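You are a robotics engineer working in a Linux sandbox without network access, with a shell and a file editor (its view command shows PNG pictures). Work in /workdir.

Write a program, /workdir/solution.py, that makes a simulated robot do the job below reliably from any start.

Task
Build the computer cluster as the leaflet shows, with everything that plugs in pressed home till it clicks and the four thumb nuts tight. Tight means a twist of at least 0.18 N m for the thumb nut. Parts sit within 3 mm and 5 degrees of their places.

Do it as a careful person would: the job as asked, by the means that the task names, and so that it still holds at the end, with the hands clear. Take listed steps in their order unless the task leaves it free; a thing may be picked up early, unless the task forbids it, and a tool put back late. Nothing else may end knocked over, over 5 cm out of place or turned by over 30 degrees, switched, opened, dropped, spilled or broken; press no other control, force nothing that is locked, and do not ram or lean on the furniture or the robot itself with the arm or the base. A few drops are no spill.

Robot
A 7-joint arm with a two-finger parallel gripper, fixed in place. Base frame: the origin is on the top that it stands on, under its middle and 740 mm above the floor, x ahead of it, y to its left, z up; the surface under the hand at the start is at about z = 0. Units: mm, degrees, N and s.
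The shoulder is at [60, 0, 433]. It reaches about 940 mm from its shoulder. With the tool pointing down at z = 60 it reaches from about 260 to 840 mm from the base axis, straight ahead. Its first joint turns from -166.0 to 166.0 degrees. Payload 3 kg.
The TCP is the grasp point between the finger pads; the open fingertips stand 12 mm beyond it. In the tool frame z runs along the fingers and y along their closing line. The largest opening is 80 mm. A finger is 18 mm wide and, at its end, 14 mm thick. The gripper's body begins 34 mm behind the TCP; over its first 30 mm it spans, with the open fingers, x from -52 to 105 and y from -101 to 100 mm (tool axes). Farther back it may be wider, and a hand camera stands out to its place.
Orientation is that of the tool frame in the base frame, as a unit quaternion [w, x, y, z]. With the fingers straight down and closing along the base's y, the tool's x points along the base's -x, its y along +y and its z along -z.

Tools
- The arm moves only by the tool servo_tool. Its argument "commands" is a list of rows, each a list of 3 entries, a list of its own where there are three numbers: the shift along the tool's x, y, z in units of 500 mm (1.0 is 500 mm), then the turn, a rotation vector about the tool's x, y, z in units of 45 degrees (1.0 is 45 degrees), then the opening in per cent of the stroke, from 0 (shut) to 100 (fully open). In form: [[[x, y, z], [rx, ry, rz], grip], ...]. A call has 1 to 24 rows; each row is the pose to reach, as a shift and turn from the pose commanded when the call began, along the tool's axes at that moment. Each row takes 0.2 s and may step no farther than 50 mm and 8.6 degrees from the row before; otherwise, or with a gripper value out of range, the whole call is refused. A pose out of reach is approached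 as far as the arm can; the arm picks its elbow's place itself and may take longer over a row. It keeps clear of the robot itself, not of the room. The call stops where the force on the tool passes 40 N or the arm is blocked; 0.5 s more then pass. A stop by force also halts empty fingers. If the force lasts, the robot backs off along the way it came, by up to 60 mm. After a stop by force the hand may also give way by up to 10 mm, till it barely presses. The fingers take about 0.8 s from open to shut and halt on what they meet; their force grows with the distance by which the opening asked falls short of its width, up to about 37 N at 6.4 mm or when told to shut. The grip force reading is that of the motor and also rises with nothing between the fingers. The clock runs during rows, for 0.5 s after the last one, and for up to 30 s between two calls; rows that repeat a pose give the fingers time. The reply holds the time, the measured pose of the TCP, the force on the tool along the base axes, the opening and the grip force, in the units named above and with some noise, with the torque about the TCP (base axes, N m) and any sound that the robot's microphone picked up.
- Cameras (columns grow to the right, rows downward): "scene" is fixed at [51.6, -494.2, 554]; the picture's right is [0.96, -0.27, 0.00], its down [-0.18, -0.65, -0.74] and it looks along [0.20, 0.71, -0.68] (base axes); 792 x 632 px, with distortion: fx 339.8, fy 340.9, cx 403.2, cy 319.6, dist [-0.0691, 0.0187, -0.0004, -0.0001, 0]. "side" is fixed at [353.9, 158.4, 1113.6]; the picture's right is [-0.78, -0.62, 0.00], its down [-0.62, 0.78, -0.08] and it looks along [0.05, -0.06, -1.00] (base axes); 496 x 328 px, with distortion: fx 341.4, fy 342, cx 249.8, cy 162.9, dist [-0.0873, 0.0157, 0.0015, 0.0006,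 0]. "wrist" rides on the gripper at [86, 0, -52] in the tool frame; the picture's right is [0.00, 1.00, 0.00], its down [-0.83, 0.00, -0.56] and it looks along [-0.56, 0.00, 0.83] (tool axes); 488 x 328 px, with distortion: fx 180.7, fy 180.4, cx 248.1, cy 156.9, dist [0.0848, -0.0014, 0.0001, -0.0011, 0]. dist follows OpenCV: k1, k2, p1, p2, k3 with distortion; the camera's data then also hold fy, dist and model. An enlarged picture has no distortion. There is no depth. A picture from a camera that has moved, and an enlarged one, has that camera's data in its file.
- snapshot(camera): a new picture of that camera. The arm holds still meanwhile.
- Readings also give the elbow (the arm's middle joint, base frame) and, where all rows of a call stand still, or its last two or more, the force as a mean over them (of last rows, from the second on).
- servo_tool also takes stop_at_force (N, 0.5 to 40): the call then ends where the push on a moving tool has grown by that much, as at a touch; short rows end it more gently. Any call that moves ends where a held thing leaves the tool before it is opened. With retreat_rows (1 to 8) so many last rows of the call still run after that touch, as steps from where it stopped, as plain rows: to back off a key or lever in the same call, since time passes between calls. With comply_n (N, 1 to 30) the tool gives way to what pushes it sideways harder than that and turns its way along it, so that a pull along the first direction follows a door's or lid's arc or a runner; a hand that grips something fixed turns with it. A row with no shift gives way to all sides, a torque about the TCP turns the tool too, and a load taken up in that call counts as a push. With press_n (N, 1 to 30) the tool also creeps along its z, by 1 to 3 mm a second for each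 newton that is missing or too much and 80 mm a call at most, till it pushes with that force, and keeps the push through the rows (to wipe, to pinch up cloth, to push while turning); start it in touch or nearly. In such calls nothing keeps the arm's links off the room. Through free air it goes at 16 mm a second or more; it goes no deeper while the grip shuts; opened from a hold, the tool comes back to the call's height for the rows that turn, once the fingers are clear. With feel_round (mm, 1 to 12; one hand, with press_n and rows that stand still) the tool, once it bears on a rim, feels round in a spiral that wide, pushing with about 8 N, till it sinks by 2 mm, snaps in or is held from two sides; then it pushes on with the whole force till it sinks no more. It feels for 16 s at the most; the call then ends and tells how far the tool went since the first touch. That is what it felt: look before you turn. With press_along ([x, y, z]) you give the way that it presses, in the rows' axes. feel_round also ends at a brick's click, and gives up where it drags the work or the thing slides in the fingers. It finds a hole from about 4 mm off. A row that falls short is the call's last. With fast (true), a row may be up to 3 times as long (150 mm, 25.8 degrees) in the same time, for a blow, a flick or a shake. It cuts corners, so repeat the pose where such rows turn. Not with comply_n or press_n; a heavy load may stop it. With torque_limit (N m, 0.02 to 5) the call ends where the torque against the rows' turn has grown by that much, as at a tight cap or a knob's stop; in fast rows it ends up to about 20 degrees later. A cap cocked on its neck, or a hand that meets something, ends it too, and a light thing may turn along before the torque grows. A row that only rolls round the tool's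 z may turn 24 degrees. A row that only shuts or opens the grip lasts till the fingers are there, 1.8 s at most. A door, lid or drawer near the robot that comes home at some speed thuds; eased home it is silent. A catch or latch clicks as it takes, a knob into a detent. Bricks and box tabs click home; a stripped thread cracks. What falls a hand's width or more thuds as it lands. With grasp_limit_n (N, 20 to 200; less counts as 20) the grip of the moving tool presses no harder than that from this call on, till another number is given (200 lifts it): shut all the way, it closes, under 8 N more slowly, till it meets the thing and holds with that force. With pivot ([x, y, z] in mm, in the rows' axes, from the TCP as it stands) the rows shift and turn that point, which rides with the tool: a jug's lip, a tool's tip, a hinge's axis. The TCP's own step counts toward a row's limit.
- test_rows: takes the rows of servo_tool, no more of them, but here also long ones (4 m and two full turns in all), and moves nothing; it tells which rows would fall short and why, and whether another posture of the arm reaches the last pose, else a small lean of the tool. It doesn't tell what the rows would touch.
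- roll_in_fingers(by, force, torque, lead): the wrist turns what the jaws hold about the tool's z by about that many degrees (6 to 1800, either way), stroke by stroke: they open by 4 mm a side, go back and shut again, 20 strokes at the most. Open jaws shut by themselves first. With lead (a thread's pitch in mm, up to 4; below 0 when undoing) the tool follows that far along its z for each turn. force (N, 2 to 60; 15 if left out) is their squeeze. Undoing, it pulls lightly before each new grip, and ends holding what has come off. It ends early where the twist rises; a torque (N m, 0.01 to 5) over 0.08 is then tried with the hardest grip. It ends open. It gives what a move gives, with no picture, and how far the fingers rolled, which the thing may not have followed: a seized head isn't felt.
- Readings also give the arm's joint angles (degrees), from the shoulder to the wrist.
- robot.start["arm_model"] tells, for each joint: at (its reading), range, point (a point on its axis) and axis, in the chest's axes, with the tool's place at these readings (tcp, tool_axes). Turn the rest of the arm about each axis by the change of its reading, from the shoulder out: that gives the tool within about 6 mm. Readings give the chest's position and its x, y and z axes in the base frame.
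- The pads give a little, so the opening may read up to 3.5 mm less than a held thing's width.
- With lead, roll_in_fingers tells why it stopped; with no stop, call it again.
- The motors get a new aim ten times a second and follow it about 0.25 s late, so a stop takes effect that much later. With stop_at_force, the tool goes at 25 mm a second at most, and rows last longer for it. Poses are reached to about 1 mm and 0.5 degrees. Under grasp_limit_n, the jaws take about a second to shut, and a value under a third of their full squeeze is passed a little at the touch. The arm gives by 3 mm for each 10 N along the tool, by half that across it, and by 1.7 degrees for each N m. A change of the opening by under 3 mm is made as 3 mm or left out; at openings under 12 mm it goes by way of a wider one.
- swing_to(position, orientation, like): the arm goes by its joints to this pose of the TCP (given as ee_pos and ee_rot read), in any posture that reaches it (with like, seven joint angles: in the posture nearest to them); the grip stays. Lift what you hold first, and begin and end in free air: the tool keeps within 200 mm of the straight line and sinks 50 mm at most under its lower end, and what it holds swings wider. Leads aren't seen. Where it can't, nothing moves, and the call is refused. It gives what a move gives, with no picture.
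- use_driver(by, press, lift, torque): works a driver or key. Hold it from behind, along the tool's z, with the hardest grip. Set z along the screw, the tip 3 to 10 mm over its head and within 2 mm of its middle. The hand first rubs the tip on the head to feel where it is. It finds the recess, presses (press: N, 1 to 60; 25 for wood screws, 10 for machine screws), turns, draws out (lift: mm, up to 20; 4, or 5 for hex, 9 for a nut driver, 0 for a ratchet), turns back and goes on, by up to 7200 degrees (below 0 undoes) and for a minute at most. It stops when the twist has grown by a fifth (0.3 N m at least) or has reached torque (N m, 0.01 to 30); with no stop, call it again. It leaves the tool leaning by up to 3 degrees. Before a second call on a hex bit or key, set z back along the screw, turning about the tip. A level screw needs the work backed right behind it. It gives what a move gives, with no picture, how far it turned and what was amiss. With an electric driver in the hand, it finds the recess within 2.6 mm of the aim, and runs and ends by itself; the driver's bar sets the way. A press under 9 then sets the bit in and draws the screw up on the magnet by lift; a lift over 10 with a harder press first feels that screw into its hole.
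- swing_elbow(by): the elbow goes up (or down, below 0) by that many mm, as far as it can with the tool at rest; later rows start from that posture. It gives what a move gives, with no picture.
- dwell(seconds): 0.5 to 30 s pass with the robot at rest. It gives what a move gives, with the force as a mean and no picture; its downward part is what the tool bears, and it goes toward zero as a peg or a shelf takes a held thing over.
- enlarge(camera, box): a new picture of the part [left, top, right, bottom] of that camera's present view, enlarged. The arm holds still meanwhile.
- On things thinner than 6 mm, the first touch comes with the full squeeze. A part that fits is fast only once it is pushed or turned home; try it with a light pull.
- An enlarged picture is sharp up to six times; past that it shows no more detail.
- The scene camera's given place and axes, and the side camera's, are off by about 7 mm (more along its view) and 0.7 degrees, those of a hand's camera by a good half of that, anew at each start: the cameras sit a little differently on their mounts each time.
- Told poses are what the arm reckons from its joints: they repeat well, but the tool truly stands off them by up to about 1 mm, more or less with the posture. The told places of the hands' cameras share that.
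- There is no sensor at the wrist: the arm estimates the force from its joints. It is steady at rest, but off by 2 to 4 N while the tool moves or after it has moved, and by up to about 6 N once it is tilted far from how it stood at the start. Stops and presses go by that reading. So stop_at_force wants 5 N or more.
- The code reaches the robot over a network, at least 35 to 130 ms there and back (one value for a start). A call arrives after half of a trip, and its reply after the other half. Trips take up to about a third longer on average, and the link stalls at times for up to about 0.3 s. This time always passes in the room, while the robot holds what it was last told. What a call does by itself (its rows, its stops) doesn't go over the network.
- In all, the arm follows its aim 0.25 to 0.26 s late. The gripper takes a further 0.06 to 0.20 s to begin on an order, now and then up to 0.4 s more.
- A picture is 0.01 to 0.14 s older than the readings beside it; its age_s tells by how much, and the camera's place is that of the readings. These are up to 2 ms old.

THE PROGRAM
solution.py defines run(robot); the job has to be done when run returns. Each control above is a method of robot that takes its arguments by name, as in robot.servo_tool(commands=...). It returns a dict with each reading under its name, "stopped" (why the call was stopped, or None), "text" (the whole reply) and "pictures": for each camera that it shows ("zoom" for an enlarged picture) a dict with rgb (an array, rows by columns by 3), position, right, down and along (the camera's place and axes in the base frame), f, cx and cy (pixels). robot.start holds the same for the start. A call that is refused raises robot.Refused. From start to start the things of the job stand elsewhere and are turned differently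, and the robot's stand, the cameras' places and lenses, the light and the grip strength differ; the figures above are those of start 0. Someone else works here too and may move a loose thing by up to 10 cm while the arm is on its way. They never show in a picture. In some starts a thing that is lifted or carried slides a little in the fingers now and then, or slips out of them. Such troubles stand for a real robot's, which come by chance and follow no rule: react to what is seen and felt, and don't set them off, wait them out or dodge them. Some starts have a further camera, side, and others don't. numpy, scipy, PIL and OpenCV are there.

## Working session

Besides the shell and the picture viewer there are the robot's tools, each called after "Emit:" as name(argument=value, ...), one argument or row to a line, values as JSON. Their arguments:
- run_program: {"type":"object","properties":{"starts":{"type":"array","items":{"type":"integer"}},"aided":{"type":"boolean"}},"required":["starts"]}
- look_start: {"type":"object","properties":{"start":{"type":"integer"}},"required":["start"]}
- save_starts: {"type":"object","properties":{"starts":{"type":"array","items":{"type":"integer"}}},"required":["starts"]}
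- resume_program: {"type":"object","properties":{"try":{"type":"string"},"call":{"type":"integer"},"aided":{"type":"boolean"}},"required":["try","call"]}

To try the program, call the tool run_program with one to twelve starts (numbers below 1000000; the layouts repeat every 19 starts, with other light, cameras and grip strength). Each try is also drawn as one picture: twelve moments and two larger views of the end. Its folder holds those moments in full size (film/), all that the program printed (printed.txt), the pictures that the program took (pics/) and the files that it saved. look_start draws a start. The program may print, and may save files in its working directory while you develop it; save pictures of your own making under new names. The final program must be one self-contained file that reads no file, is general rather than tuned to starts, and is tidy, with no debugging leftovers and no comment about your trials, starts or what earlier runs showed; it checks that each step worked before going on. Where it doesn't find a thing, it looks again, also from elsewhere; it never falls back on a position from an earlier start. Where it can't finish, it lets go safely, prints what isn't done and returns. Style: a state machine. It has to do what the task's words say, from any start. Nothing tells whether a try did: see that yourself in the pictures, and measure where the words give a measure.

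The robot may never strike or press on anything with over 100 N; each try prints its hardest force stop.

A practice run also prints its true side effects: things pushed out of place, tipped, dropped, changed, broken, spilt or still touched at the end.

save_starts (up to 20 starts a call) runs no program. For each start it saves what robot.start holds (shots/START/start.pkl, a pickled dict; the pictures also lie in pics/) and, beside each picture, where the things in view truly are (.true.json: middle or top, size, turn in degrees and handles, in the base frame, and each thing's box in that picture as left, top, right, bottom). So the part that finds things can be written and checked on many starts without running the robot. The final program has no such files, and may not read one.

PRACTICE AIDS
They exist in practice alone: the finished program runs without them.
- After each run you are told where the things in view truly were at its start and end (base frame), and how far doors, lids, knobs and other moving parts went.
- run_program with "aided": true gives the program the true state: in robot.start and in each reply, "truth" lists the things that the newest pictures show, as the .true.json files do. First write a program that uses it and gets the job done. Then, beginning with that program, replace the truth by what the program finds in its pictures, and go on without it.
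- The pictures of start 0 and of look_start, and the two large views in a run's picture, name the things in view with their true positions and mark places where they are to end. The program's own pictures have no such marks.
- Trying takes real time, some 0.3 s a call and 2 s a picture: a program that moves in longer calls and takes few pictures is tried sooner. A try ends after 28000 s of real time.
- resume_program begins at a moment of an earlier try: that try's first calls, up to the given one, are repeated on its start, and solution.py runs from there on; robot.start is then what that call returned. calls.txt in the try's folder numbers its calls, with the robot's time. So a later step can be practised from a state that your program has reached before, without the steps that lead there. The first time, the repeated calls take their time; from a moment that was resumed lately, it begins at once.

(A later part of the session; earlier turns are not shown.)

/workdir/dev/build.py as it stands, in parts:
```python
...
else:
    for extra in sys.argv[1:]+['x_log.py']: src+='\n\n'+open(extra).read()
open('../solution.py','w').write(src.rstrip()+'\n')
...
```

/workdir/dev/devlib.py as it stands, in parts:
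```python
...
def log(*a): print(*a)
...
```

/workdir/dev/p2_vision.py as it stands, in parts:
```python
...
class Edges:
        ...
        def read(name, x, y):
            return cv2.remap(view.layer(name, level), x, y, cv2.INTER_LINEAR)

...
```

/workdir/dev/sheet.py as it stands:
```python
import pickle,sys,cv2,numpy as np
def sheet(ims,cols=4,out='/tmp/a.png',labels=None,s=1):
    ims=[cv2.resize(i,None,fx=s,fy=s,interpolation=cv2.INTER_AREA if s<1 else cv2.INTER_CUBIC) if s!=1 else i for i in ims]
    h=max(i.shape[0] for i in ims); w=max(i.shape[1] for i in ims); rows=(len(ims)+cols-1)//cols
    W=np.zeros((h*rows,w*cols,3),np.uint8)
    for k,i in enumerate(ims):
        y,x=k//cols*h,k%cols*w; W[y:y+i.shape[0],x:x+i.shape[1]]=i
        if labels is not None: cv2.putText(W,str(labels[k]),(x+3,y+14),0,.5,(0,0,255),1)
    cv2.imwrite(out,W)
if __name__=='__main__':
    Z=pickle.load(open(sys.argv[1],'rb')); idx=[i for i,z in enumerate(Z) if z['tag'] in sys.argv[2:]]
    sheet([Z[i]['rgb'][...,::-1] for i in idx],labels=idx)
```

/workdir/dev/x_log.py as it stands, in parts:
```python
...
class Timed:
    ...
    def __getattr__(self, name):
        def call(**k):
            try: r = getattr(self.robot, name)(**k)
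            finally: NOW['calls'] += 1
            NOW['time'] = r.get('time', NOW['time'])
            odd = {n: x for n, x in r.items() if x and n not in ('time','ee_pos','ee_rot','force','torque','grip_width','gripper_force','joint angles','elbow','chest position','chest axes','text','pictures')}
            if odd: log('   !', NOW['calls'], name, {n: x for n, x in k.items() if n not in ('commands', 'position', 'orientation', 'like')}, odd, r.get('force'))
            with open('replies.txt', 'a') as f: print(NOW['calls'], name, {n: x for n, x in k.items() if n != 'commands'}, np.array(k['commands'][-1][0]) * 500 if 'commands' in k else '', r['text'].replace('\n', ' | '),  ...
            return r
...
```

```bash
cd /workdir/runs; grep -v '^hunt' 011_start4/log.txt | cut -c1-260
```

```text
== take_stock call 0 t 0 wall 0 cpu 1 101MB
   ! 1 servo_tool {} {"joints allow a turn about the tool's z of": [40.0, -280.0]} [0.4, -0.8, -1.0]
   ! 3 servo_tool {} {'mean force': [0.06, -0.58, -1.43], "joints allow a turn about the tool's z of": [120.0, -260.0]} [0.1, -0.6, -1.5]
   ! 9 servo_tool {} {'mean force': [0.36, 0.78, -0.39], "joints allow a turn about the tool's z of": [100.0, -350.0]} [0.3, 0.8, -0.4]
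   ! 14 servo_tool {} {'mean force': [1.43, -0.55, -0.16], "joints allow a turn about the tool's z of": [190.0, -190.0]} [1.4, -0.5, -0.2]
   ! 19 servo_tool {} {'mean force': [0.13, -1.31, -0.21], "joints allow a turn about the tool's z of": [160.0, -190.0]} [0.1, -1.3, -0.2]
   ! 31 servo_tool {} {'mean force': [-0.42, 0.31, -1.63], "joints allow a turn about the tool's z of": [170.0, -260.0]} [-0.4, 0.3, -1.7]
   ! 37 servo_tool {} {'mean force': [0.04, -0.19, -1.24], "joints allow a turn about the tool's z of": [100.0, -350.0]} [0.0, -0.3, -1.3]
   ! 44 servo_tool {} {'mean force': [1.07, -0.26, -0.69], "joints allow a turn about the tool's z of": [40.0, -300.0]} [1.4, 0.4, -0.9]
   ! 56 servo_tool {} {'mean force': [-0.36, -0.47, -0.7], "joints allow a turn about the tool's z of": [110.0, -200.0]} [-0.4, -0.5, -0.7]
   ! 62 servo_tool {} {'mean force': [0.08, 0.26, 0.34], "joints allow a turn about the tool's z of": [210.0, -130.0]} [0.0, 0.3, 0.4]
   ! 70 servo_tool {} {'mean force': [0.49, 1.13, -0.61], "joints allow a turn about the tool's z of": [200.0, -120.0]} [0.5, 0.9, -0.4]
   ! 79 servo_tool {} {'mean force': [-0.52, 0.27, -0.41], "joints allow a turn about the tool's z of": [120.0, -210.0]} [-0.5, 0.2, -0.4]
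   ! 85 servo_tool {} {'mean force': [0.74, 0.23, -1.52], "joints allow a turn about the tool's z of": [30.0, -290.0]} [0.7, 0.2, -1.5]
   ! 97 servo_tool {} {'mean force': [-0.5, -0.4, -0.82], "joints allow a turn about the tool's z of": [70.0, -310.0]} [-0.5, -0.5, -0.7]
   ! 100 servo_tool {} {'mean force': [1.63, 1.47, -0.68], "joints allow a turn about the tool's z of": [180.0, -230.0]} [1.7, 1.4, -0.7]
   ! 103 servo_tool {} {'mean force': [0.82, 0.44, 0.55], "joints allow a turn about the tool's z of": [260.0, -120.0]} [0.8, 0.4, 0.6]
   ! 106 servo_tool {} {'mean force': [-1.23, -0.94, -1.16], "joints allow a turn about the tool's z of": [290.0, -80.0]} [-1.3, -1.1, -1.1]
   ! 109 servo_tool {} {'mean force': [-0.59, -1.0, -1.31], "joints allow a turn about the tool's z of": [300.0, -80.0]} [-0.6, -0.9, -1.3]
   ! 112 servo_tool {} {'mean force': [-2.05, -0.43, -1.65], "joints allow a turn about the tool's z of": [320.0, -40.0]} [-2.1, -0.4, -1.6]
   ! 115 servo_tool {} {'mean force': [1.9, 0.84, -0.79], "joints allow a turn about the tool's z of": [280.0, -140.0]} [1.9, 0.8, -0.8]
   ! 118 servo_tool {} {'mean force': [0.09, -0.36, -1.06], "joints allow a turn about the tool's z of": [110.0, -260.0]} [0.1, -0.3, -1.0]
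calib [-3.9   1.51 -0.96 -0.06 -0.03  0.04] 0.04823969628561586 [0.82 0.84 0.81 0.83 0.83 0.82 0.83 0.84]
== choose call 119 t 90 wall 231 cpu 50 410MB
== inspect call 119 t 90 wall 231 cpu 50 410MB
   ! 121 servo_tool {} {'mean force': [1.0, 0.28, -1.87], "joints allow a turn about the tool's z of": [120.0, -260.0]} [1.0, 0.3, -1.9]
   ! 124 servo_tool {} {'mean force': [-0.69, -0.98, -1.91], "joints allow a turn about the tool's z of": [210.0, -170.0]} [-0.7, -0.9, -1.9]
[1] close drive [280.99 605.99  16.45] 0.79 moved [0.96 3.76] up [ 0.99  0.02  0.13 14.47]
== choose call 125 t 127 wall 254 cpu 51 410MB
== pick call 125 t 127 wall 254 cpu 51 410MB
PICK drive 8.8 w29 tcp[11  0 15] -> table -8° [277. 592.  14.] 0° [ 87. 534.   5.]
   ! 126 servo_tool {} {'mean force': [-0.69, -0.97, -1.91], "joints allow a turn about the tool's z of": [210.0, -170.0]} [-0.7, -1.0, -1.9]
   ! 128 servo_tool {} {'mean force': [0.1, 0.82, -0.03], "joints allow a turn about the tool's z of": [160.0, -240.0]} [0.1, 0.9, 0.0]
[2] glance drive 0.43 [-0.18 -0.18  0.12] [-0.34  0.07  0.02]
   ! 130 servo_tool {'stop_at_force': 10} {"joints allow a turn about the tool's z of": [160.0, -240.0]} [-0.3, 2.6, -0.1]
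   ! 131 servo_tool {'stop_at_force': 10} {"joints allow a turn about the tool's z of": [160.0, -240.0]} [-0.6, 2.3, -0.4]
   ! 132 servo_tool {'stop_at_force': 10} {"joints allow a turn about the tool's z of": [160.0, -240.0]} [0.1, 1.3, -0.7]
   ! 133 servo_tool {'stop_at_force': 10} {"joints allow a turn about the tool's z of": [160.0, -240.0]} [0.0, 0.2, 0.1]
at grip [ 0.33 -0.36 -0.38  0.07  0.08  0.11]
   ! 134 servo_tool {} {'mean force': [0.3, 0.82, -0.12], "joints allow a turn about the tool's z of": [160.0, -240.0]} [0.4, 1.0, -0.2]
   ! 135 servo_tool {} {"joints allow a turn about the tool's z of": [160.0, -240.0]} [-0.2, 0.6, -0.9]
   ! 136 servo_tool {} {'mean force': [-0.13, 0.63, -0.82], "joints allow a turn about the tool's z of": [160.0, -240.0]} [-0.1, 0.6, -0.8]
[3] load drive [0.34 0.34] [ 0.83  0.57 -0.54 -0.2   1.08  0.13] width 29.0
== bring call 137 t 142 wall 270 cpu 51 410MB
== put_down call 138 t 145 wall 273 cpu 51 410MB
   ! 139 servo_tool {} {'mean force': [-0.37, 0.07, 0.02], "joints allow a turn about the tool's z of": [230.0, -120.0]} [-0.4, 0.1, 0.0]
[4] load drive [0.37 0.4 ] [-1.   -0.68  0.53 -0.05 -0.19  0.04] width 29.0
   ! 141 servo_tool {} {"joints allow a turn about the tool's z of": [260.0, -120.0]} [-0.4, -0.4, -1.2]
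   ! 142 servo_tool {'stop_at_force': 6} {'stopped': "stopped in row 5: the force on the tool changed by as much as was asked; the commanded pose now lies on the row's line, as far along as the tool got", "joints allow a turn about the tool's z of": [260.0, -1
== release call 142 t 149 wall 280 cpu 52 410MB
   ! 143 servo_tool {} {'mean force': [-0.75, 0.32, -1.2], "joints allow a turn about the tool's z of": [260.0, -120.0]} [-0.6, 0.6, -1.6]
   ! 144 servo_tool {} {"joints allow a turn about the tool's z of": [230.0, -120.0]} [0.0, -0.3, 0.1]
   ! 145 servo_tool {} {'mean force': [-0.04, -0.36, 0.01], "joints allow a turn about the tool's z of": [230.0, -120.0]} [0.0, -0.3, 0.0]
[5] glance drive 0.57 [-0.43  0.03 -0.86] [-0.07 -0.28 -0.32]
== choose call 146 t 153 wall 285 cpu 52 410MB
== inspect call 146 t 153 wall 285 cpu 52 410MB
   ! 148 servo_tool {} {'mean force': [-0.35, -1.39, -1.24], "joints allow a turn about the tool's z of": [250.0, -130.0]} [-0.4, -1.4, -1.2]
   ! 151 servo_tool {} {'mean force': [0.59, 1.69, 0.66], "joints allow a turn about the tool's z of": [190.0, -230.0]} [0.5, 1.7, 0.6]
   ! 154 servo_tool {} {'mean force': [-0.46, 0.43, -0.84], "joints allow a turn about the tool's z of": [70.0, -310.0]} [-0.5, 0.4, -0.8]
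[6] close board [247.86 664.17   6.27] 0.8 moved [0.25 0.09] up [0.   0.   1.   0.47]
== choose call 155 t 164 wall 297 cpu 52 410MB
== inspect call 155 t 164 wall 297 cpu 53 410MB
   ! 157 servo_tool {} {'mean force': [0.71, 0.18, 0.23], "joints allow a turn about the tool's z of": [80.0, -260.0]} [0.7, 0.2, 0.2]
   ! 160 servo_tool {} {'mean force': [1.07, -0.28, 0.02], "joints allow a turn about the tool's z of": [190.0, -130.0]} [1.1, -0.2, 0.0]
   ! 163 servo_tool {} {'mean force': [-0.14, -1.09, -0.71], "joints allow a turn about the tool's z of": [260.0, -80.0]} [-0.1, -1.1, -0.7]
[7] close base [282.44 350.48  44.98] 0.63 moved [0.59 0.16] up [-0.    0.    1.   -0.27]
== choose call 164 t 176 wall 309 cpu 53 410MB
== pick call 164 t 176 wall 310 cpu 54 410MB
PICK board 2.2 w13 tcp[ 8  4 16] -> goal 0° [248. 664.   0.] -0° [282. 350.  16.]
   ! 165 servo_tool {} {'mean force': [-0.14, -1.1, -0.69], "joints allow a turn about the tool's z of": [260.0, -80.0]} [-0.1, -1.1, -0.7]
   ! 167 servo_tool {} {'mean force': [1.56, -0.81, -1.06], "joints allow a turn about the tool's z of": [260.0, -120.0]} [1.6, -0.8, -1.1]
[8] glance board 0.87 [-0.1   0.05  0.18] [0.01 0.06 0.01]
   ! 169 servo_tool {'stop_at_force': 10} {"joints allow a turn about the tool's z of": [260.0, -120.0]} [0.2, -0.4, -1.9]
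   ! 170 servo_tool {'stop_at_force': 10} {"joints allow a turn about the tool's z of": [260.0, -120.0]} [0.4, 0.1, -2.0]
   ! 171 servo_tool {'stop_at_force': 10} {"joints allow a turn about the tool's z of": [260.0, -120.0]} [0.6, -0.1, -1.6]
   ! 172 servo_tool {'stop_at_force': 10} {"joints allow a turn about the tool's z of": [260.0, -120.0]} [0.0, 0.0, -0.2]
at grip [-0.08 -0.13  0.6   0.06  0.2  -0.22]
   ! 173 servo_tool {} {'mean force': [-0.24, 0.35, 0.04], "joints allow a turn about the tool's z of": [260.0, -120.0]} [-0.1, 0.2, -0.1]
   ! 174 servo_tool {} {"joints allow a turn about the tool's z of": [260.0, -120.0]} [-0.6, -0.6, -2.4]
   ! 175 servo_tool {} {'mean force': [-0.62, -0.51, -2.4], "joints allow a turn about the tool's z of": [260.0, -120.0]} [-0.7, -0.6, -2.4]
[9] load board [0.81 0.81] [-0.01 -0.14 -0.08 -0.01 -0.23 -0.27] width 12.8
== bring call 176 t 191 wall 325 cpu 54 410MB
== align call 178 t 195 wall 332 cpu 54 410MB
   ! 179 servo_tool {'stop_at_force': 10} {"joints allow a turn about the tool's z of": [290.0, -130.0]} [-0.2, -1.1, -1.8]
   ! 180 servo_tool {'stop_at_force': 10} {"joints allow a turn about the tool's z of": [290.0, -130.0]} [-0.4, -0.4, -2.6]
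   ! 181 servo_tool {'stop_at_force': 10} {"joints allow a turn about the tool's z of": [290.0, -130.0]} [-0.6, -0.7, -2.7]
   ! 182 servo_tool {} {'mean force': [-0.6, -0.69, -2.77], "joints allow a turn about the tool's z of": [290.0, -130.0]} [-0.6, -0.7, -2.8]
[10] load board [0.81 0.8 ] [-0.25 -0.15  0.07  0.01 -0.    0.02] width 12.8
[11] glance base 0.79 [-0.21  0.24  0.56] [-0.05  0.    0.07]
   ! 185 servo_tool {'stop_at_force': 10} {"joints allow a turn about the tool's z of": [290.0, -130.0]} [-1.3, -0.1, -1.1]
   ! 186 servo_tool {'stop_at_force': 10} {"joints allow a turn about the tool's z of": [290.0, -130.0]} [-1.8, 0.5, -1.6]
   ! 187 servo_tool {'stop_at_force': 10} {"joints allow a turn about the tool's z of": [290.0, -130.0]} [-1.1, 0.0, -1.6]
   ! 188 servo_tool {} {'mean force': [-0.88, -0.04, -1.7], "joints allow a turn about the tool's z of": [290.0, -130.0]} [-0.9, 0.0, -1.7]
[12] load board [0.8 0.8] [ 0.1  -0.16 -0.4   0.07  0.04  0.1 ] width 12.8
[13] glance base 0.77 [ 0.09 -0.14  0.1 ] [-0.02 -0.   -0.02]
== insert call 190 t 205 wall 352 cpu 55 410MB
   ! 191 servo_tool {} {"joints allow a turn about the tool's z of": [290.0, -130.0]} [-0.5, -0.4, -1.0]
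   ! 192 servo_tool {} {"joints allow a turn about the tool's z of": [290.0, -130.0]} [-0.1, -1.5, -1.6]
   ! 193 servo_tool {} {"joints allow a turn about the tool's z of": [290.0, -130.0]} [-0.5, -0.1, -1.0]
   ! 194 servo_tool {'stop_at_force': 6} {"joints allow a turn about the tool's z of": [300.0, -140.0]} [0.1, 0.9, -1.6]
inserted [ 0.02 -0.63  0.68 -0.04  0.09  0.02]
== release call 194 t 214 wall 363 cpu 55 410MB
   ! 195 servo_tool {} {'mean force': [0.07, 0.26, -0.09], "joints allow a turn about the tool's z of": [300.0, -140.0]} [0.2, 0.3, 0.2]
   ! 196 servo_tool {} {"joints allow a turn about the tool's z of": [290.0, -130.0]} [1.0, 0.3, -0.4]
   ! 197 servo_tool {} {'mean force': [0.97, 0.24, -0.34], "joints allow a turn about the tool's z of": [290.0, -130.0]} [1.0, 0.2, -0.3]
[14] glance board 0.8 [-0.63 -0.3   0.24] [0.22 0.01 0.17]
== choose call 198 t 218 wall 368 cpu 55 410MB
== inspect call 198 t 218 wall 368 cpu 55 410MB
   ! 200 servo_tool {} {'mean force': [1.65, 0.85, 1.89], "joints allow a turn about the tool's z of": [220.0, -160.0]} [1.6, 0.9, 1.9]
   ! 203 servo_tool {} {'mean force': [0.27, -0.14, -0.89], "joints allow a turn about the tool's z of": [290.0, -80.0]} [0.3, -0.1, -0.9]
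[15] close red [366.81 764.66   8.22] 0.88 moved [1.07 0.96] up [ 1.   -0.01 -0.    4.05]
== choose call 204 t 226 wall 376 cpu 55 410MB
== inspect call 204 t 226 wall 376 cpu 55 410MB
   ! 206 servo_tool {} {'mean force': [-0.56, 0.51, -0.5], "joints allow a turn about the tool's z of": [260.0, -110.0]} [-0.6, 0.5, -0.5]
   ! 209 servo_tool {} {'mean force': [0.63, 0.12, -1.26], "joints allow a turn about the tool's z of": [200.0, -210.0]} [0.6, 0.1, -1.2]
   ! 212 servo_tool {} {'mean force': [0.04, 0.49, 0.16], "joints allow a turn about the tool's z of": [80.0, -290.0]} [0.1, 0.5, 0.2]
[16] close card tray [402.29 625.63   7.68] 0.81 moved [0.53 0.1 ] up [ 0.   -0.    1.   -0.07]
== choose call 213 t 238 wall 388 cpu 56 410MB
== pick call 213 t 238 wall 388 cpu 57 410MB
PICK red 6.4 w44 tcp[17  0 27] -> holder 50° [383. 771.   4.] -40° [428. 650.  14.]
   ! 214 servo_tool {} {'mean force': [0.04, 0.49, 0.14], "joints allow a turn about the tool's z of": [80.0, -290.0]} [0.0, 0.5, 0.1]
   ! 216 servo_tool {} {'mean force': [-1.57, 0.65, -1.07], "joints allow a turn about the tool's z of": [230.0, -140.0]} [-1.6, 0.7, -1.1]
[17] glance red 0.77 [-0.52 -0.36  0.03] [-0.05 -0.06  0.07]
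   ! 218 servo_tool {'stop_at_force': 10} {"joints allow a turn about the tool's z of": [220.0, -140.0]} [0.5, 0.9, -2.2]
   ! 219 servo_tool {'stop_at_force': 10} {"joints allow a turn about the tool's z of": [220.0, -140.0]} [0.2, 0.3, -1.0]
   ! 220 servo_tool {'stop_at_force': 10} {"joints allow a turn about the tool's z of": [220.0, -140.0]} [-0.1, 0.3, -0.8]
   ! 221 servo_tool {'stop_at_force': 10} {"joints allow a turn about the tool's z of": [210.0, -130.0]} [-1.1, -0.4, -0.4]
at grip [-0.51  0.12 -0.11  0.28 -0.09 -0.32]
   ! 222 servo_tool {} {'mean force': [-1.1, -0.38, -0.35], "joints allow a turn about the tool's z of": [210.0, -130.0]} [-1.1, -0.4, -0.3]
   ! 223 servo_tool {} {"joints allow a turn about the tool's z of": [230.0, -140.0]} [-0.6, 0.4, -2.2]
   ! 224 servo_tool {} {'mean force': [-0.11, 0.16, -1.88], "joints allow a turn about the tool's z of": [230.0, -140.0]} [-0.1, 0.2, -1.9]
[18] load red [0.75 0.74] [ 0.18 -0.29  0.02 -0.22  0.4   0.23] width 43.4
== bring call 225 t 255 wall 403 cpu 57 410MB
== align call 228 t 264 wall 415 cpu 57 410MB
   ! 229 servo_tool {'stop_at_force': 10} {"joints allow a turn about the tool's z of": [230.0, -210.0]} [2.0, 1.3, 1.5]
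   ! 230 servo_tool {'stop_at_force': 10} {"joints allow a turn about the tool's z of": [230.0, -210.0]} [2.1, 2.3, 1.5]
   ! 231 servo_tool {'stop_at_force': 10} {"joints allow a turn about the tool's z of": [230.0, -210.0]} [2.5, 1.5, 1.0]
   ! 232 servo_tool {} {'mean force': [2.57, 1.52, 0.97], "joints allow a turn about the tool's z of": [230.0, -210.0]} [2.6, 1.5, 1.0]
[19] load red [0.55 0.63] [ 0.21  1.25  0.38 -0.18  1.91  0.08] width 43.4
[20] glance card tray 0.87 [-0.11 -0.43  0.29] [ 0.04  0.04 -0.05]
   ! 235 servo_tool {'stop_at_force': 10} {"joints allow a turn about the tool's z of": [240.0, -210.0]} [2.2, 1.1, 1.3]
   ! 236 servo_tool {'stop_at_force': 10} {"joints allow a turn about the tool's z of": [240.0, -210.0]} [1.7, 1.2, 0.7]
   ! 237 servo_tool {'stop_at_force': 10} {"joints allow a turn about the tool's z of": [240.0, -210.0]} [2.8, 0.9, 1.3]
   ! 238 servo_tool {} {'mean force': [2.78, 0.83, 1.32], "joints allow a turn about the tool's z of": [240.0, -210.0]} [2.8, 0.8, 1.3]
[21] load red [0.67 0.62] [ 0.48  0.04  0.48  0.01 -2.   -0.09] width 43.4
[22] glance card tray 0.77 [-0.03 -0.    0.21] [ 0.03  0.02 -0.15]
== insert call 240 t 274 wall 430 cpu 57 410MB
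   ! 241 servo_tool {} {"joints allow a turn about the tool's z of": [230.0, -210.0]} [3.2, 1.3, 0.2]
   ! 242 servo_tool {} {"joints allow a turn about the tool's z of": [230.0, -210.0]} [3.0, 0.7, 0.2]
   ! 243 servo_tool {} {"joints allow a turn about the tool's z of": [230.0, -210.0]} [3.9, 0.9, 0.1]
   ! 244 servo_tool {'stop_at_force': 6} {"joints allow a turn about the tool's z of": [240.0, -210.0]} [0.9, 1.8, 0.9]
inserted [ 0.01  0.4   0.36  0.27 -0.03  0.05]
== release call 244 t 279 wall 435 cpu 57 410MB
   ! 245 servo_tool {} {'mean force': [1.7, 2.0, 0.97], "joints allow a turn about the tool's z of": [240.0, -210.0]} [2.4, 1.9, 0.6]
   ! 246 servo_tool {} {"joints allow a turn about the tool's z of": [230.0, -210.0]} [2.1, 0.6, -0.4]
   ! 247 servo_tool {} {'mean force': [2.06, 0.61, -0.3], "joints allow a turn about the tool's z of": [230.0, -210.0]} [2.1, 0.6, -0.3]
[23] glance red 0.46 [-0.32 -0.23 -0.22] [-0.   -0.97 -0.12]
== choose call 248 t 283 wall 439 cpu 57 410MB
== pick call 248 t 283 wall 439 cpu 58 410MB
PICK red 0.9 w16 tcp[ 4  0 21] -> goal -0° [428. 649.  14.] -0° [303. 422.  28.]
   ! 249 servo_tool {} {'mean force': [2.08, 0.56, -0.31], "joints allow a turn about the tool's z of": [230.0, -210.0]} [2.1, 0.5, -0.3]
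   ! 252 servo_tool {} {'mean force': [0.26, 0.06, 0.6], "joints allow a turn about the tool's z of": [70.0, -290.0]} [0.3, 0.1, 0.6]
[24] glance red 0.74 [ 2.03  0.19 -0.31] [0.02 0.11 0.13]
   ! 254 servo_tool {'stop_at_force': 10} {"joints allow a turn about the tool's z of": [70.0, -290.0]} [0.4, -1.2, -0.2]
   ! 255 servo_tool {'stop_at_force': 10} {"joints allow a turn about the tool's z of": [70.0, -290.0]} [-0.1, -1.2, -0.1]
   ! 256 servo_tool {'stop_at_force': 10} {"joints allow a turn about the tool's z of": [70.0, -290.0]} [0.9, 0.2, -0.3]
   ! 257 servo_tool {'stop_at_force': 10} {"joints allow a turn about the tool's z of": [70.0, -290.0]} [0.3, 0.1, 0.2]
at grip [ 0.18 -0.12 -0.    0.02  0.07  0.14]
   ! 258 servo_tool {} {'mean force': [0.33, 0.14, 0.17], "joints allow a turn about the tool's z of": [70.0, -290.0]} [0.3, 0.2, 0.2]
   ! 259 servo_tool {} {"joints allow a turn about the tool's z of": [70.0, -290.0]} [-0.3, -0.2, -1.0]
   ! 260 servo_tool {} {'mean force': [-0.23, -0.14, -0.77], "joints allow a turn about the tool's z of": [70.0, -290.0]} [-0.2, -0.2, -0.8]
[25] load red [0.82 0.51] [-1.38  0.38  0.25  0.14 -0.22  0.12] width 15.0
== bring call 261 t 302 wall 456 cpu 58 410MB
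== align call 263 t 306 wall 462 cpu 58 410MB
   ! 264 servo_tool {'stop_at_force': 10} {"joints allow a turn about the tool's z of": [110.0, -320.0]} [0.3, -1.6, -0.5]
   ! 265 servo_tool {'stop_at_force': 10} {"joints allow a turn about the tool's z of": [110.0, -320.0]} [0.5, -1.1, -1.3]
   ! 266 servo_tool {'stop_at_force': 10} {"joints allow a turn about the tool's z of": [110.0, -320.0]} [1.1, -1.1, -0.4]
   ! 267 servo_tool {} {'mean force': [1.01, -1.12, -0.41], "joints allow a turn about the tool's z of": [110.0, -320.0]} [1.0, -1.2, -0.4]
[26] load red [0.73 0.43] [ 0.32  0.13  0.05  0.13  0.34 -0.27] width 15.0
[27] glance board 0.61 [ 0.6  -0.06 -0.04] [-0.    0.01 -0.21]
   ! 270 servo_tool {'stop_at_force': 10} {"joints allow a turn about the tool's z of": [110.0, -320.0]} [-0.2, -0.5, 0.2]
   ! 271 servo_tool {'stop_at_force': 10} {"joints allow a turn about the tool's z of": [110.0, -320.0]} [0.9, -0.1, -0.1]
   ! 272 servo_tool {'stop_at_force': 10} {"joints allow a turn about the tool's z of": [110.0, -320.0]} [-0.6, -0.6, -0.5]
   ! 273 servo_tool {} {'mean force': [-0.51, -0.62, -0.43], "joints allow a turn about the tool's z of": [110.0, -320.0]} [-0.5, -0.6, -0.4]
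[28] load red [0.76 0.67] [-0.14  0.05  0.2   0.07  0.17 -0.01] width 15.0
[29] glance board 0.66 [-0.23  0.02  0.14] [-0.02  0.01  0.1 ]
== insert call 275 t 316 wall 477 cpu 58 410MB
   ! 276 servo_tool {} {"joints allow a turn about the tool's z of": [110.0, -320.0]} [0.2, -0.5, -1.6]
   ! 277 servo_tool {} {"joints allow a turn about the tool's z of": [110.0, -320.0]} [0.4, -0.2, -1.6]
   ! 278 servo_tool {} {"joints allow a turn about the tool's z of": [110.0, -320.0]} [1.4, -0.1, -0.7]
   ! 279 servo_tool {'stop_at_force': 6} {'stopped': "stopped in row 5: the force on the tool changed by as much as was asked; the commanded pose now lies on the row's line, as far along as the tool got", "joints allow a turn about the tool's z of": [110.0, -3
inserted [-0.41  0.51  4.86  0.25  0.23  0.31]
   ! 280 servo_tool {'press_n': 28} {'mean force': [-0.95, -5.99, 22.59], "joints allow a turn about the tool's z of": [110.0, -320.0], 'heard': 'snap'} [-1.8, -7.5, 28.3]
pressed [-1.34  1.58 -1.34 -0.1   0.34  0.08]
== release call 280 t 324 wall 489 cpu 58 410MB
   ! 281 servo_tool {} {'mean force': [1.01, -1.23, 0.28], "joints allow a turn about the tool's z of": [110.0, -320.0]} [0.7, -1.0, -0.3]
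   ! 282 servo_tool {} {"joints allow a turn about the tool's z of": [100.0, -320.0]} [-0.4, -1.4, -0.8]
   ! 283 servo_tool {} {'mean force': [-0.42, -1.43, -0.81], "joints allow a turn about the tool's z of": [100.0, -320.0]} [-0.5, -1.5, -0.8]
[30] glance red 0.77 [ 1.3   0.68 -1.13] [0.19 0.21 0.15]
== choose call 284 t 328 wall 492 cpu 58 410MB
== inspect call 284 t 328 wall 492 cpu 58 410MB
   ! 287 servo_tool {} {'mean force': [0.54, -1.01, 0.05], "joints allow a turn about the tool's z of": [140.0, -250.0]} [0.6, -1.0, 0.0]
   ! 290 servo_tool {} {'mean force': [1.58, -0.2, -1.03], "joints allow a turn about the tool's z of": [230.0, -150.0]} [1.6, -0.2, -1.0]
[31] close blue [482.43 507.27   8.72] 0.82 moved [0.76 0.6 ] up [ 1.   -0.   -0.04  5.13]
== choose call 291 t 337 wall 500 cpu 59 410MB
== pick call 291 t 337 wall 501 cpu 60 410MB
PICK blue 7.2 w44 tcp[16  0 18] -> table 2° [465. 509.   5.] 0° [215. 708.   4.]
   ! 292 servo_tool {} {'mean force': [1.63, -0.2, -1.0], "joints allow a turn about the tool's z of": [230.0, -150.0]} [1.6, -0.2, -1.0]
   ! 295 servo_tool {} {'mean force': [-0.44, -1.1, -0.57], "joints allow a turn about the tool's z of": [90.0, -290.0]} [-0.5, -1.1, -0.6]
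[32] glance blue 0.66 [ 0.46  0.04 -0.05] [-0.01  0.03 -0.04]
   ! 297 servo_tool {'stop_at_force': 10} {"joints allow a turn about the tool's z of": [90.0, -290.0]} [0.2, -0.7, 0.0]
   ! 298 servo_tool {'stop_at_force': 10} {"joints allow a turn about the tool's z of": [90.0, -290.0]} [0.3, -0.7, 0.0]
   ! 299 servo_tool {'stop_at_force': 10} {"joints allow a turn about the tool's z of": [90.0, -290.0]} [0.4, -1.1, -0.5]
   ! 300 servo_tool {'stop_at_force': 10} {"joints allow a turn about the tool's z of": [90.0, -290.0]} [-0.3, -0.8, -0.3]
at grip [-0.32 -0.19  0.37  0.51  0.17  0.01]
   ! 301 servo_tool {} {'mean force': [-0.29, -0.78, -0.23], "joints allow a turn about the tool's z of": [90.0, -290.0]} [-0.3, -0.8, -0.2]
   ! 302 servo_tool {} {"joints allow a turn about the tool's z of": [90.0, -290.0]} [-0.1, -0.2, -0.3]
   ! 303 servo_tool {} {'mean force': [0.57, -0.33, 0.09], "joints allow a turn about the tool's z of": [90.0, -290.0]} [0.9, -0.5, 0.2]
[33] load blue [0.6  0.46] [ 0.3   0.16  0.15 -0.21  0.6   0.07] width 43.2
== bring call 304 t 357 wall 514 cpu 60 410MB
== put_down call 305 t 362 wall 518 cpu 60 410MB
   ! 306 servo_tool {} {'mean force': [-0.09, -1.74, -0.15], "joints allow a turn about the tool's z of": [270.0, -100.0]} [-0.1, -1.7, -0.1]
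[34] load blue [0.58 0.57] [-0.86 -0.43 -0.04  0.01 -0.25  0.05] width 43.2
   ! 308 servo_tool {} {"joints allow a turn about the tool's z of": [270.0, -100.0]} [0.9, 0.8, -1.3]
   ! 309 servo_tool {'stop_at_force': 6} {'stopped': "stopped in row 5: the force on the tool changed by as much as was asked; the commanded pose now lies on the row's line, as far along as the tool got", "joints allow a turn about the tool's z of": [270.0, -1
== release call 309 t 366 wall 522 cpu 60 410MB
   ! 310 servo_tool {} {'mean force': [-0.04, -0.52, 0.59], "joints allow a turn about the tool's z of": [270.0, -100.0]} [0.0, -0.5, 0.4]
   ! 311 servo_tool {} {"joints allow a turn about the tool's z of": [270.0, -100.0]} [-0.4, -0.9, -1.1]
   ! 312 servo_tool {} {'mean force': [-0.46, -0.99, -1.18], "joints allow a turn about the tool's z of": [270.0, -100.0]} [-0.4, -1.0, -1.2]
[35] glance blue 0.66 [-0.12  0.31 -0.19] [ 0.08  0.3  -0.01]
== choose call 313 t 370 wall 525 cpu 60 410MB
== inspect call 313 t 370 wall 525 cpu 60 410MB
   ! 315 servo_tool {} {'mean force': [0.0, -1.2, -0.9], "joints allow a turn about the tool's z of": [290.0, -80.0]} [0.0, -1.2, -0.9]
   ! 318 servo_tool {} {'mean force': [1.13, -0.48, -0.68], "joints allow a turn about the tool's z of": [260.0, -120.0]} [1.2, -0.4, -0.7]
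[36] close blue [199.91 700.06   7.91] 0.81 moved [0.66 0.26] up [ 1.   -0.    0.    3.62]
== choose call 319 t 375 wall 529 cpu 61 410MB
== pick call 319 t 375 wall 530 cpu 61 410MB
PICK blue 5.9 w44 tcp[17  0 20] -> holder 50° [215. 709.   4.] -40° [428. 649.  14.]
   ! 320 servo_tool {} {'mean force': [1.14, -0.45, -0.69], "joints allow a turn about the tool's z of": [260.0, -120.0]} [1.1, -0.5, -0.7]
   ! 324 servo_tool {} {'mean force': [0.71, 0.12, -2.05], "joints allow a turn about the tool's z of": [180.0, -160.0]} [0.7, 0.1, -2.1]
[37] glance blue 0.79 [-0.35 -0.49 -0.07] [-0.12 -0.1   0.09]
   ! 326 servo_tool {'stop_at_force': 10} {"joints allow a turn about the tool's z of": [180.0, -160.0]} [-0.2, 0.9, -0.2]
   ! 327 servo_tool {'stop_at_force': 10} {"joints allow a turn about the tool's z of": [180.0, -160.0]} [0.2, 0.7, -0.9]
   ! 328 servo_tool {'stop_at_force': 10} {"joints allow a turn about the tool's z of": [180.0, -160.0]} [-0.3, -0.5, -0.9]
   ! 329 servo_tool {'stop_at_force': 10} {"joints allow a turn about the tool's z of": [200.0, -160.0]} [0.4, 0.7, -0.5]
at grip [ 0.81  0.41 -0.33  0.21 -0.25 -0.05]
   ! 330 servo_tool {} {'mean force': [0.09, 0.58, 1.01], "joints allow a turn about the tool's z of": [200.0, -160.0]} [-0.2, 0.5, 2.2]
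   ! 331 servo_tool {} {"joints allow a turn about the tool's z of": [170.0, -160.0]} [1.8, 0.3, -2.3]
   ! 332 servo_tool {} {'mean force': [1.26, 0.7, -2.57], "joints allow a turn about the tool's z of": [170.0, -160.0]} [1.3, 0.8, -2.6]
[38] load blue [0.77 0.76] [-0.9  -0.53 -0.03  0.07  0.83  0.08] width 43.4
== bring call 333 t 393 wall 541 cpu 61 410MB
FAULT it found no way there; nothing moved
```

```bash
cd /workdir/runs; for s in 9 10 12; do echo "--- $s"; tail -n 7 011_start$s/log.txt | cut -c1-260; done
```

```text
--- 9
at grip [ 0.04  0.19  0.61  0.16  0.01 -0.04]
   ! 211 servo_tool {} {'mean force': [0.47, -0.97, 0.37], "joints allow a turn about the tool's z of": [290.0, -160.0]} [0.2, -0.7, 0.9]
   ! 212 servo_tool {} {"joints allow a turn about the tool's z of": [280.0, -150.0]} [0.6, -0.7, -1.9]
   ! 213 servo_tool {} {'mean force': [0.43, -0.51, -1.6], "joints allow a turn about the tool's z of": [280.0, -150.0]} [0.4, -0.5, -1.6]
[15] load board [0.78 0.78] [-0.06  0.07 -0.87  0.05 -0.15  0.07] width 12.7
== bring call 214 t 220 wall 367 cpu 60 416MB
FAULT it found no way there; nothing moved
--- 10
at grip [-0.29  0.12  0.23  0.07  0.03  0.13]
   ! 179 servo_tool {} {'mean force': [-0.32, -0.95, 2.01], "joints allow a turn about the tool's z of": [330.0, -120.0]} [-0.6, -0.3, -0.9]
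   ! 180 servo_tool {} {"joints allow a turn about the tool's z of": [320.0, -110.0]} [1.0, -0.9, -1.9]
   ! 181 servo_tool {} {'mean force': [1.01, -0.88, -1.86], "joints allow a turn about the tool's z of": [320.0, -110.0]} [1.0, -0.9, -1.9]
[9] load board [0.79 0.79] [ 0.05  0.14 -0.07  0.14 -0.13 -0.11] width 12.7
== bring call 182 t 192 wall 322 cpu 51 432MB
FAULT it found no way there; nothing moved
--- 12
at grip [ 0.23  1.07 -0.01 -0.51 -0.   -0.4 ]
   ! 137 servo_tool {} {'mean force': [-0.1, -0.66, -0.98], "joints allow a turn about the tool's z of": [360.0, -80.0]} [0.4, -1.2, -0.8]
   ! 138 servo_tool {} {"joints allow a turn about the tool's z of": [320.0, -70.0]} [-0.4, 0.4, -3.2]
   ! 139 servo_tool {} {'mean force': [-0.4, 0.19, -3.22], "joints allow a turn about the tool's z of": [320.0, -70.0]} [-0.5, 0.4, -3.0]
[3] load board [0.76 0.76] [-0.51  0.06  0.13  0.36 -0.07 -0.05] width 12.8
== bring call 140 t 140 wall 273 cpu 50 387MB
FAULT it found no way there; nothing moved
```

View /workdir/runs/011_start4/film.png

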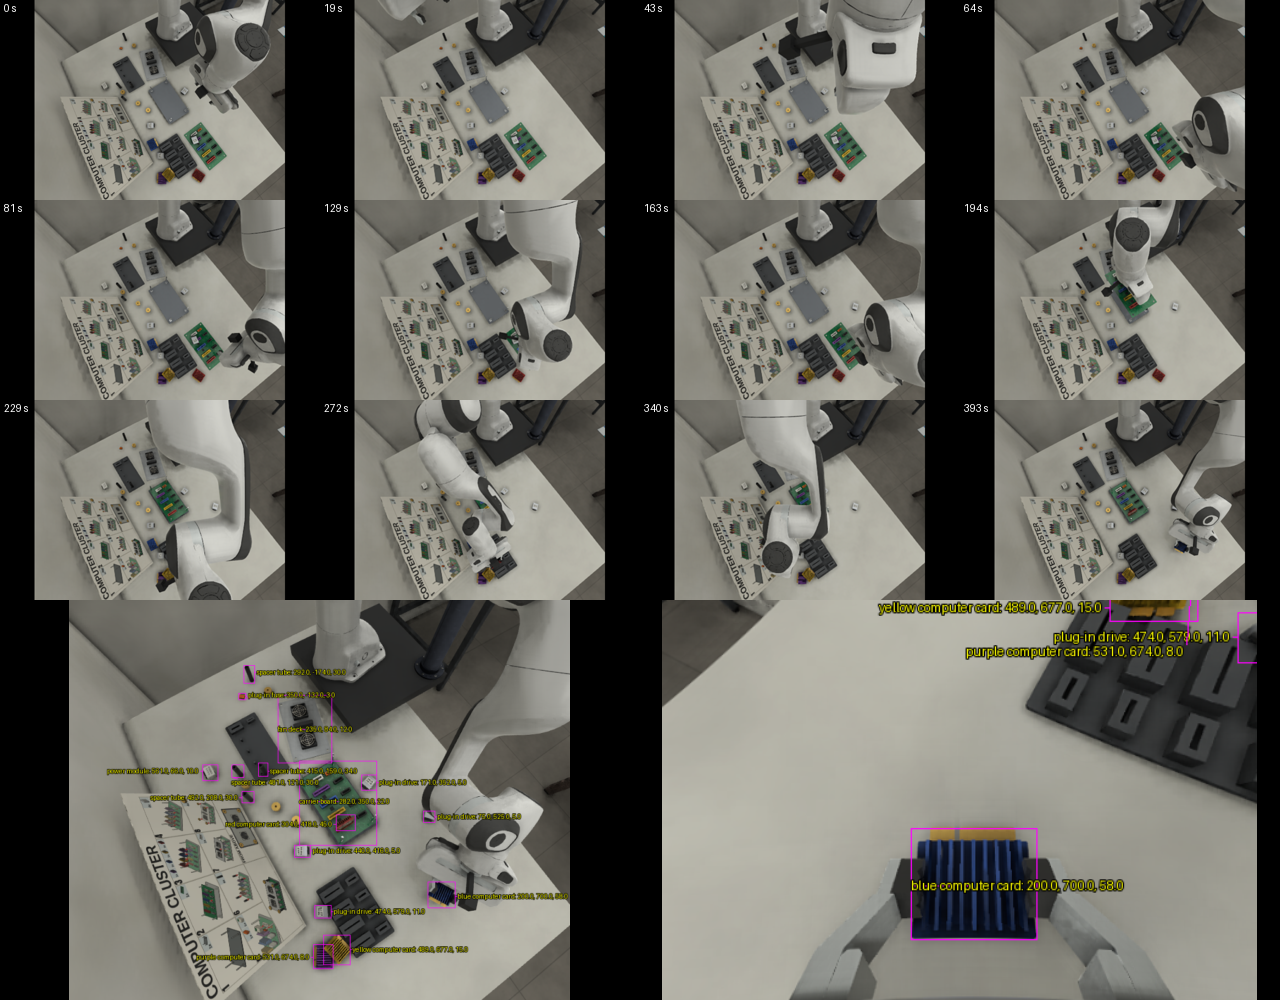

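```bash
cd /workdir/dev; cat devlib.py | head -60; python3 - <<'E'
import re
s=open('x_log.py').read()
s=s.replace("'chest axes','text','pictures')}","'chest axes','text','pictures','mean force') and not n.startswith('joints allow')}")
s=s.replace("""            try: r = getattr(self.robot, name)(**k)
""","""            try: r = getattr(self.robot, name)(**k)
            except self.Refused as e:
                log('   REFUSED', NOW['calls'], name, {n: np.round(x, 3).tolist() for n, x in k.items() if n != 'commands' and not isinstance(x, str)}, 'from', NOW['builder'].q, e); raise
""")
s=s.replace("odd, r.get('force'))","{n: x[:60] if isinstance(x, str) else x for n, x in odd.items()}, r.get('force'))")
open('x_log.py','w').write(s)
E
tail -n 3 ../runs/011_start12/calls.txt | cut -c1-400; tail -n 2 ../runs/011_start12/replies.txt | cut -c1-900
```

```text
import os; os.environ["OPENBLAS_NUM_THREADS"]="1"
import glob,pickle,os,sys
HERE=os.path.dirname(os.path.abspath(__file__))
def log(*a): print(*a)
def keep(*a): pass
for f in sorted(glob.glob(HERE+'/p[0-9]_*.py')): exec(compile(open(f).read(),f,'exec'))
from sheet import sheet
np.set_printoptions(precision=2,suppress=True,linewidth=160)
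def draw(view,items,s=2,gain=1):
    im=cv2.resize(np.clip(view.rgb[...,::-1]*float(gain),0,255).astype('u1'),None,fx=s,fy=s,interpolation=cv2.INTER_CUBIC)
    for model,at in items:
        p,t,seen,_=model.edges_from(carry(inverse(at),view.eye)); h=model.step*.3
        a=(view.project(carry(at,(p-t*h)[seen]))+.5)*s-.5; b=(view.project(carry(at,(p+t*h)[seen]))+.5)*s-.5
        for u,v in zip(a,b):
            if abs(u).max()<5000 and abs(v).max()<5000: cv2.line(im,tuple((u*16).astype(int)),tuple((v*16).astype(int)),(255,0,255),1,cv2.LINE_AA,4)
    return im
def load_views(path):
    out=[]
    for d in pickle.load(open(path,'rb')):
        v=View.__new__(View); v.__dict__.update({k:x for k,x in d.items() if k in('rgb','f','centre','size','told','tool','opening','camera','eye','axes')}); v.hand=hand_at(round(d.get('opening',80),1)); v.known=[]; v.prepare(d.get('white'),lambda p,e: np.zeros(len(p),bool)); out.append(v)
    return out
def ortho(v,at,xr,yr,s):
    x,y=np.meshgrid(np.arange(*xr,1/s),np.arange(yr[1],yr[0],-1/s)); P=carry(at,np.stack([x,y,0*x],-1)); px=v.project(P)
    return sample(v.rgb[...,::-1].copy(),px),v.inside(px)&((P-v.eye)@v.axes[:,2]>10)
def gridlines(im,xr,yr,s,step):
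    for a in range(int(np.ceil(xr[0]/step))*step,int(xr[1]),step): X=int((a-xr[0])*s); cv2.line(im,(X,0),(X,im.shape[0]),(255,160,0),1); cv2.putText(im,str(a),(X+1,11),0,.4,(0,0,255),1)
    for a in range(int(np.ceil(yr[0]/step))*step,int(yr[1]),step): Y=int((yr[1]-a)*s); cv2.line(im,(0,Y),(im.shape[1],Y),(255,160,0),1); cv2.putText(im,str(a),(1,Y-1),0,.4,(0,0,255),1)
    return im
import json,time
def run_dir(s): return sorted(d for d in glob.glob(f'/workdir/runs/0*_start{s}') if os.path.exists(d+'/fine.pkl'))[-1]
def chain_for(s): return Chain(pickle.load(open(f'/workdir/shots/{s%19}/start.pkl','rb')))
def truth(s):
    seen={}
    for f in sorted(glob.glob(f'/workdir/shots/{s%19}/pics/*.true.json')):
        for t in json.load(open(f))['things']: seen[(t['name'],tuple(t['centre']))]=t
    K={'carrier':'board','fan':'deck'}
    for t in seen.values(): n=t['name'].replace(' computer card','').replace('plug-in ','').split()[0]; t['kind']=K.get(n,n)
    return list(seen.values())
138 139.1 s servo_tool
139 139.9 s servo_tool
140 140.0 s enlarge
139 servo_tool {} [0. 0. 0.] time: 139.9 | ee_pos: [144.2, 346.3, 67.1] | ee_rot: [0.031, 0.749, 0.661, -0.029] | force: [-0.5, 0.4, -3.0] | mean force: [-0.4, 0.19, -3.22] | torque: [-0.09, -0.01, -0.15] | grip_width: 12.8 | gripper_force: 23.5 | joint angles: [68.9, 29.6, 0.4, 152.3, -34.0, 3.4, -159.5] | elbow: [140.9, 212.9, 667.0] | joints allow a turn about the tool's z of: [320.0, -70.0] | chest position: [0.1, 0.1, 433.0] | chest axes: [[1.0, 0.0, 0.0], [0.0, 1.0, 0.0], [0.0, 0.0, 1.0]]
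140 enlarge {'camera': 'wrist', 'box': [12, 16, 476, 328]}  1.11 times; it has an f, cx and cy of its own
```

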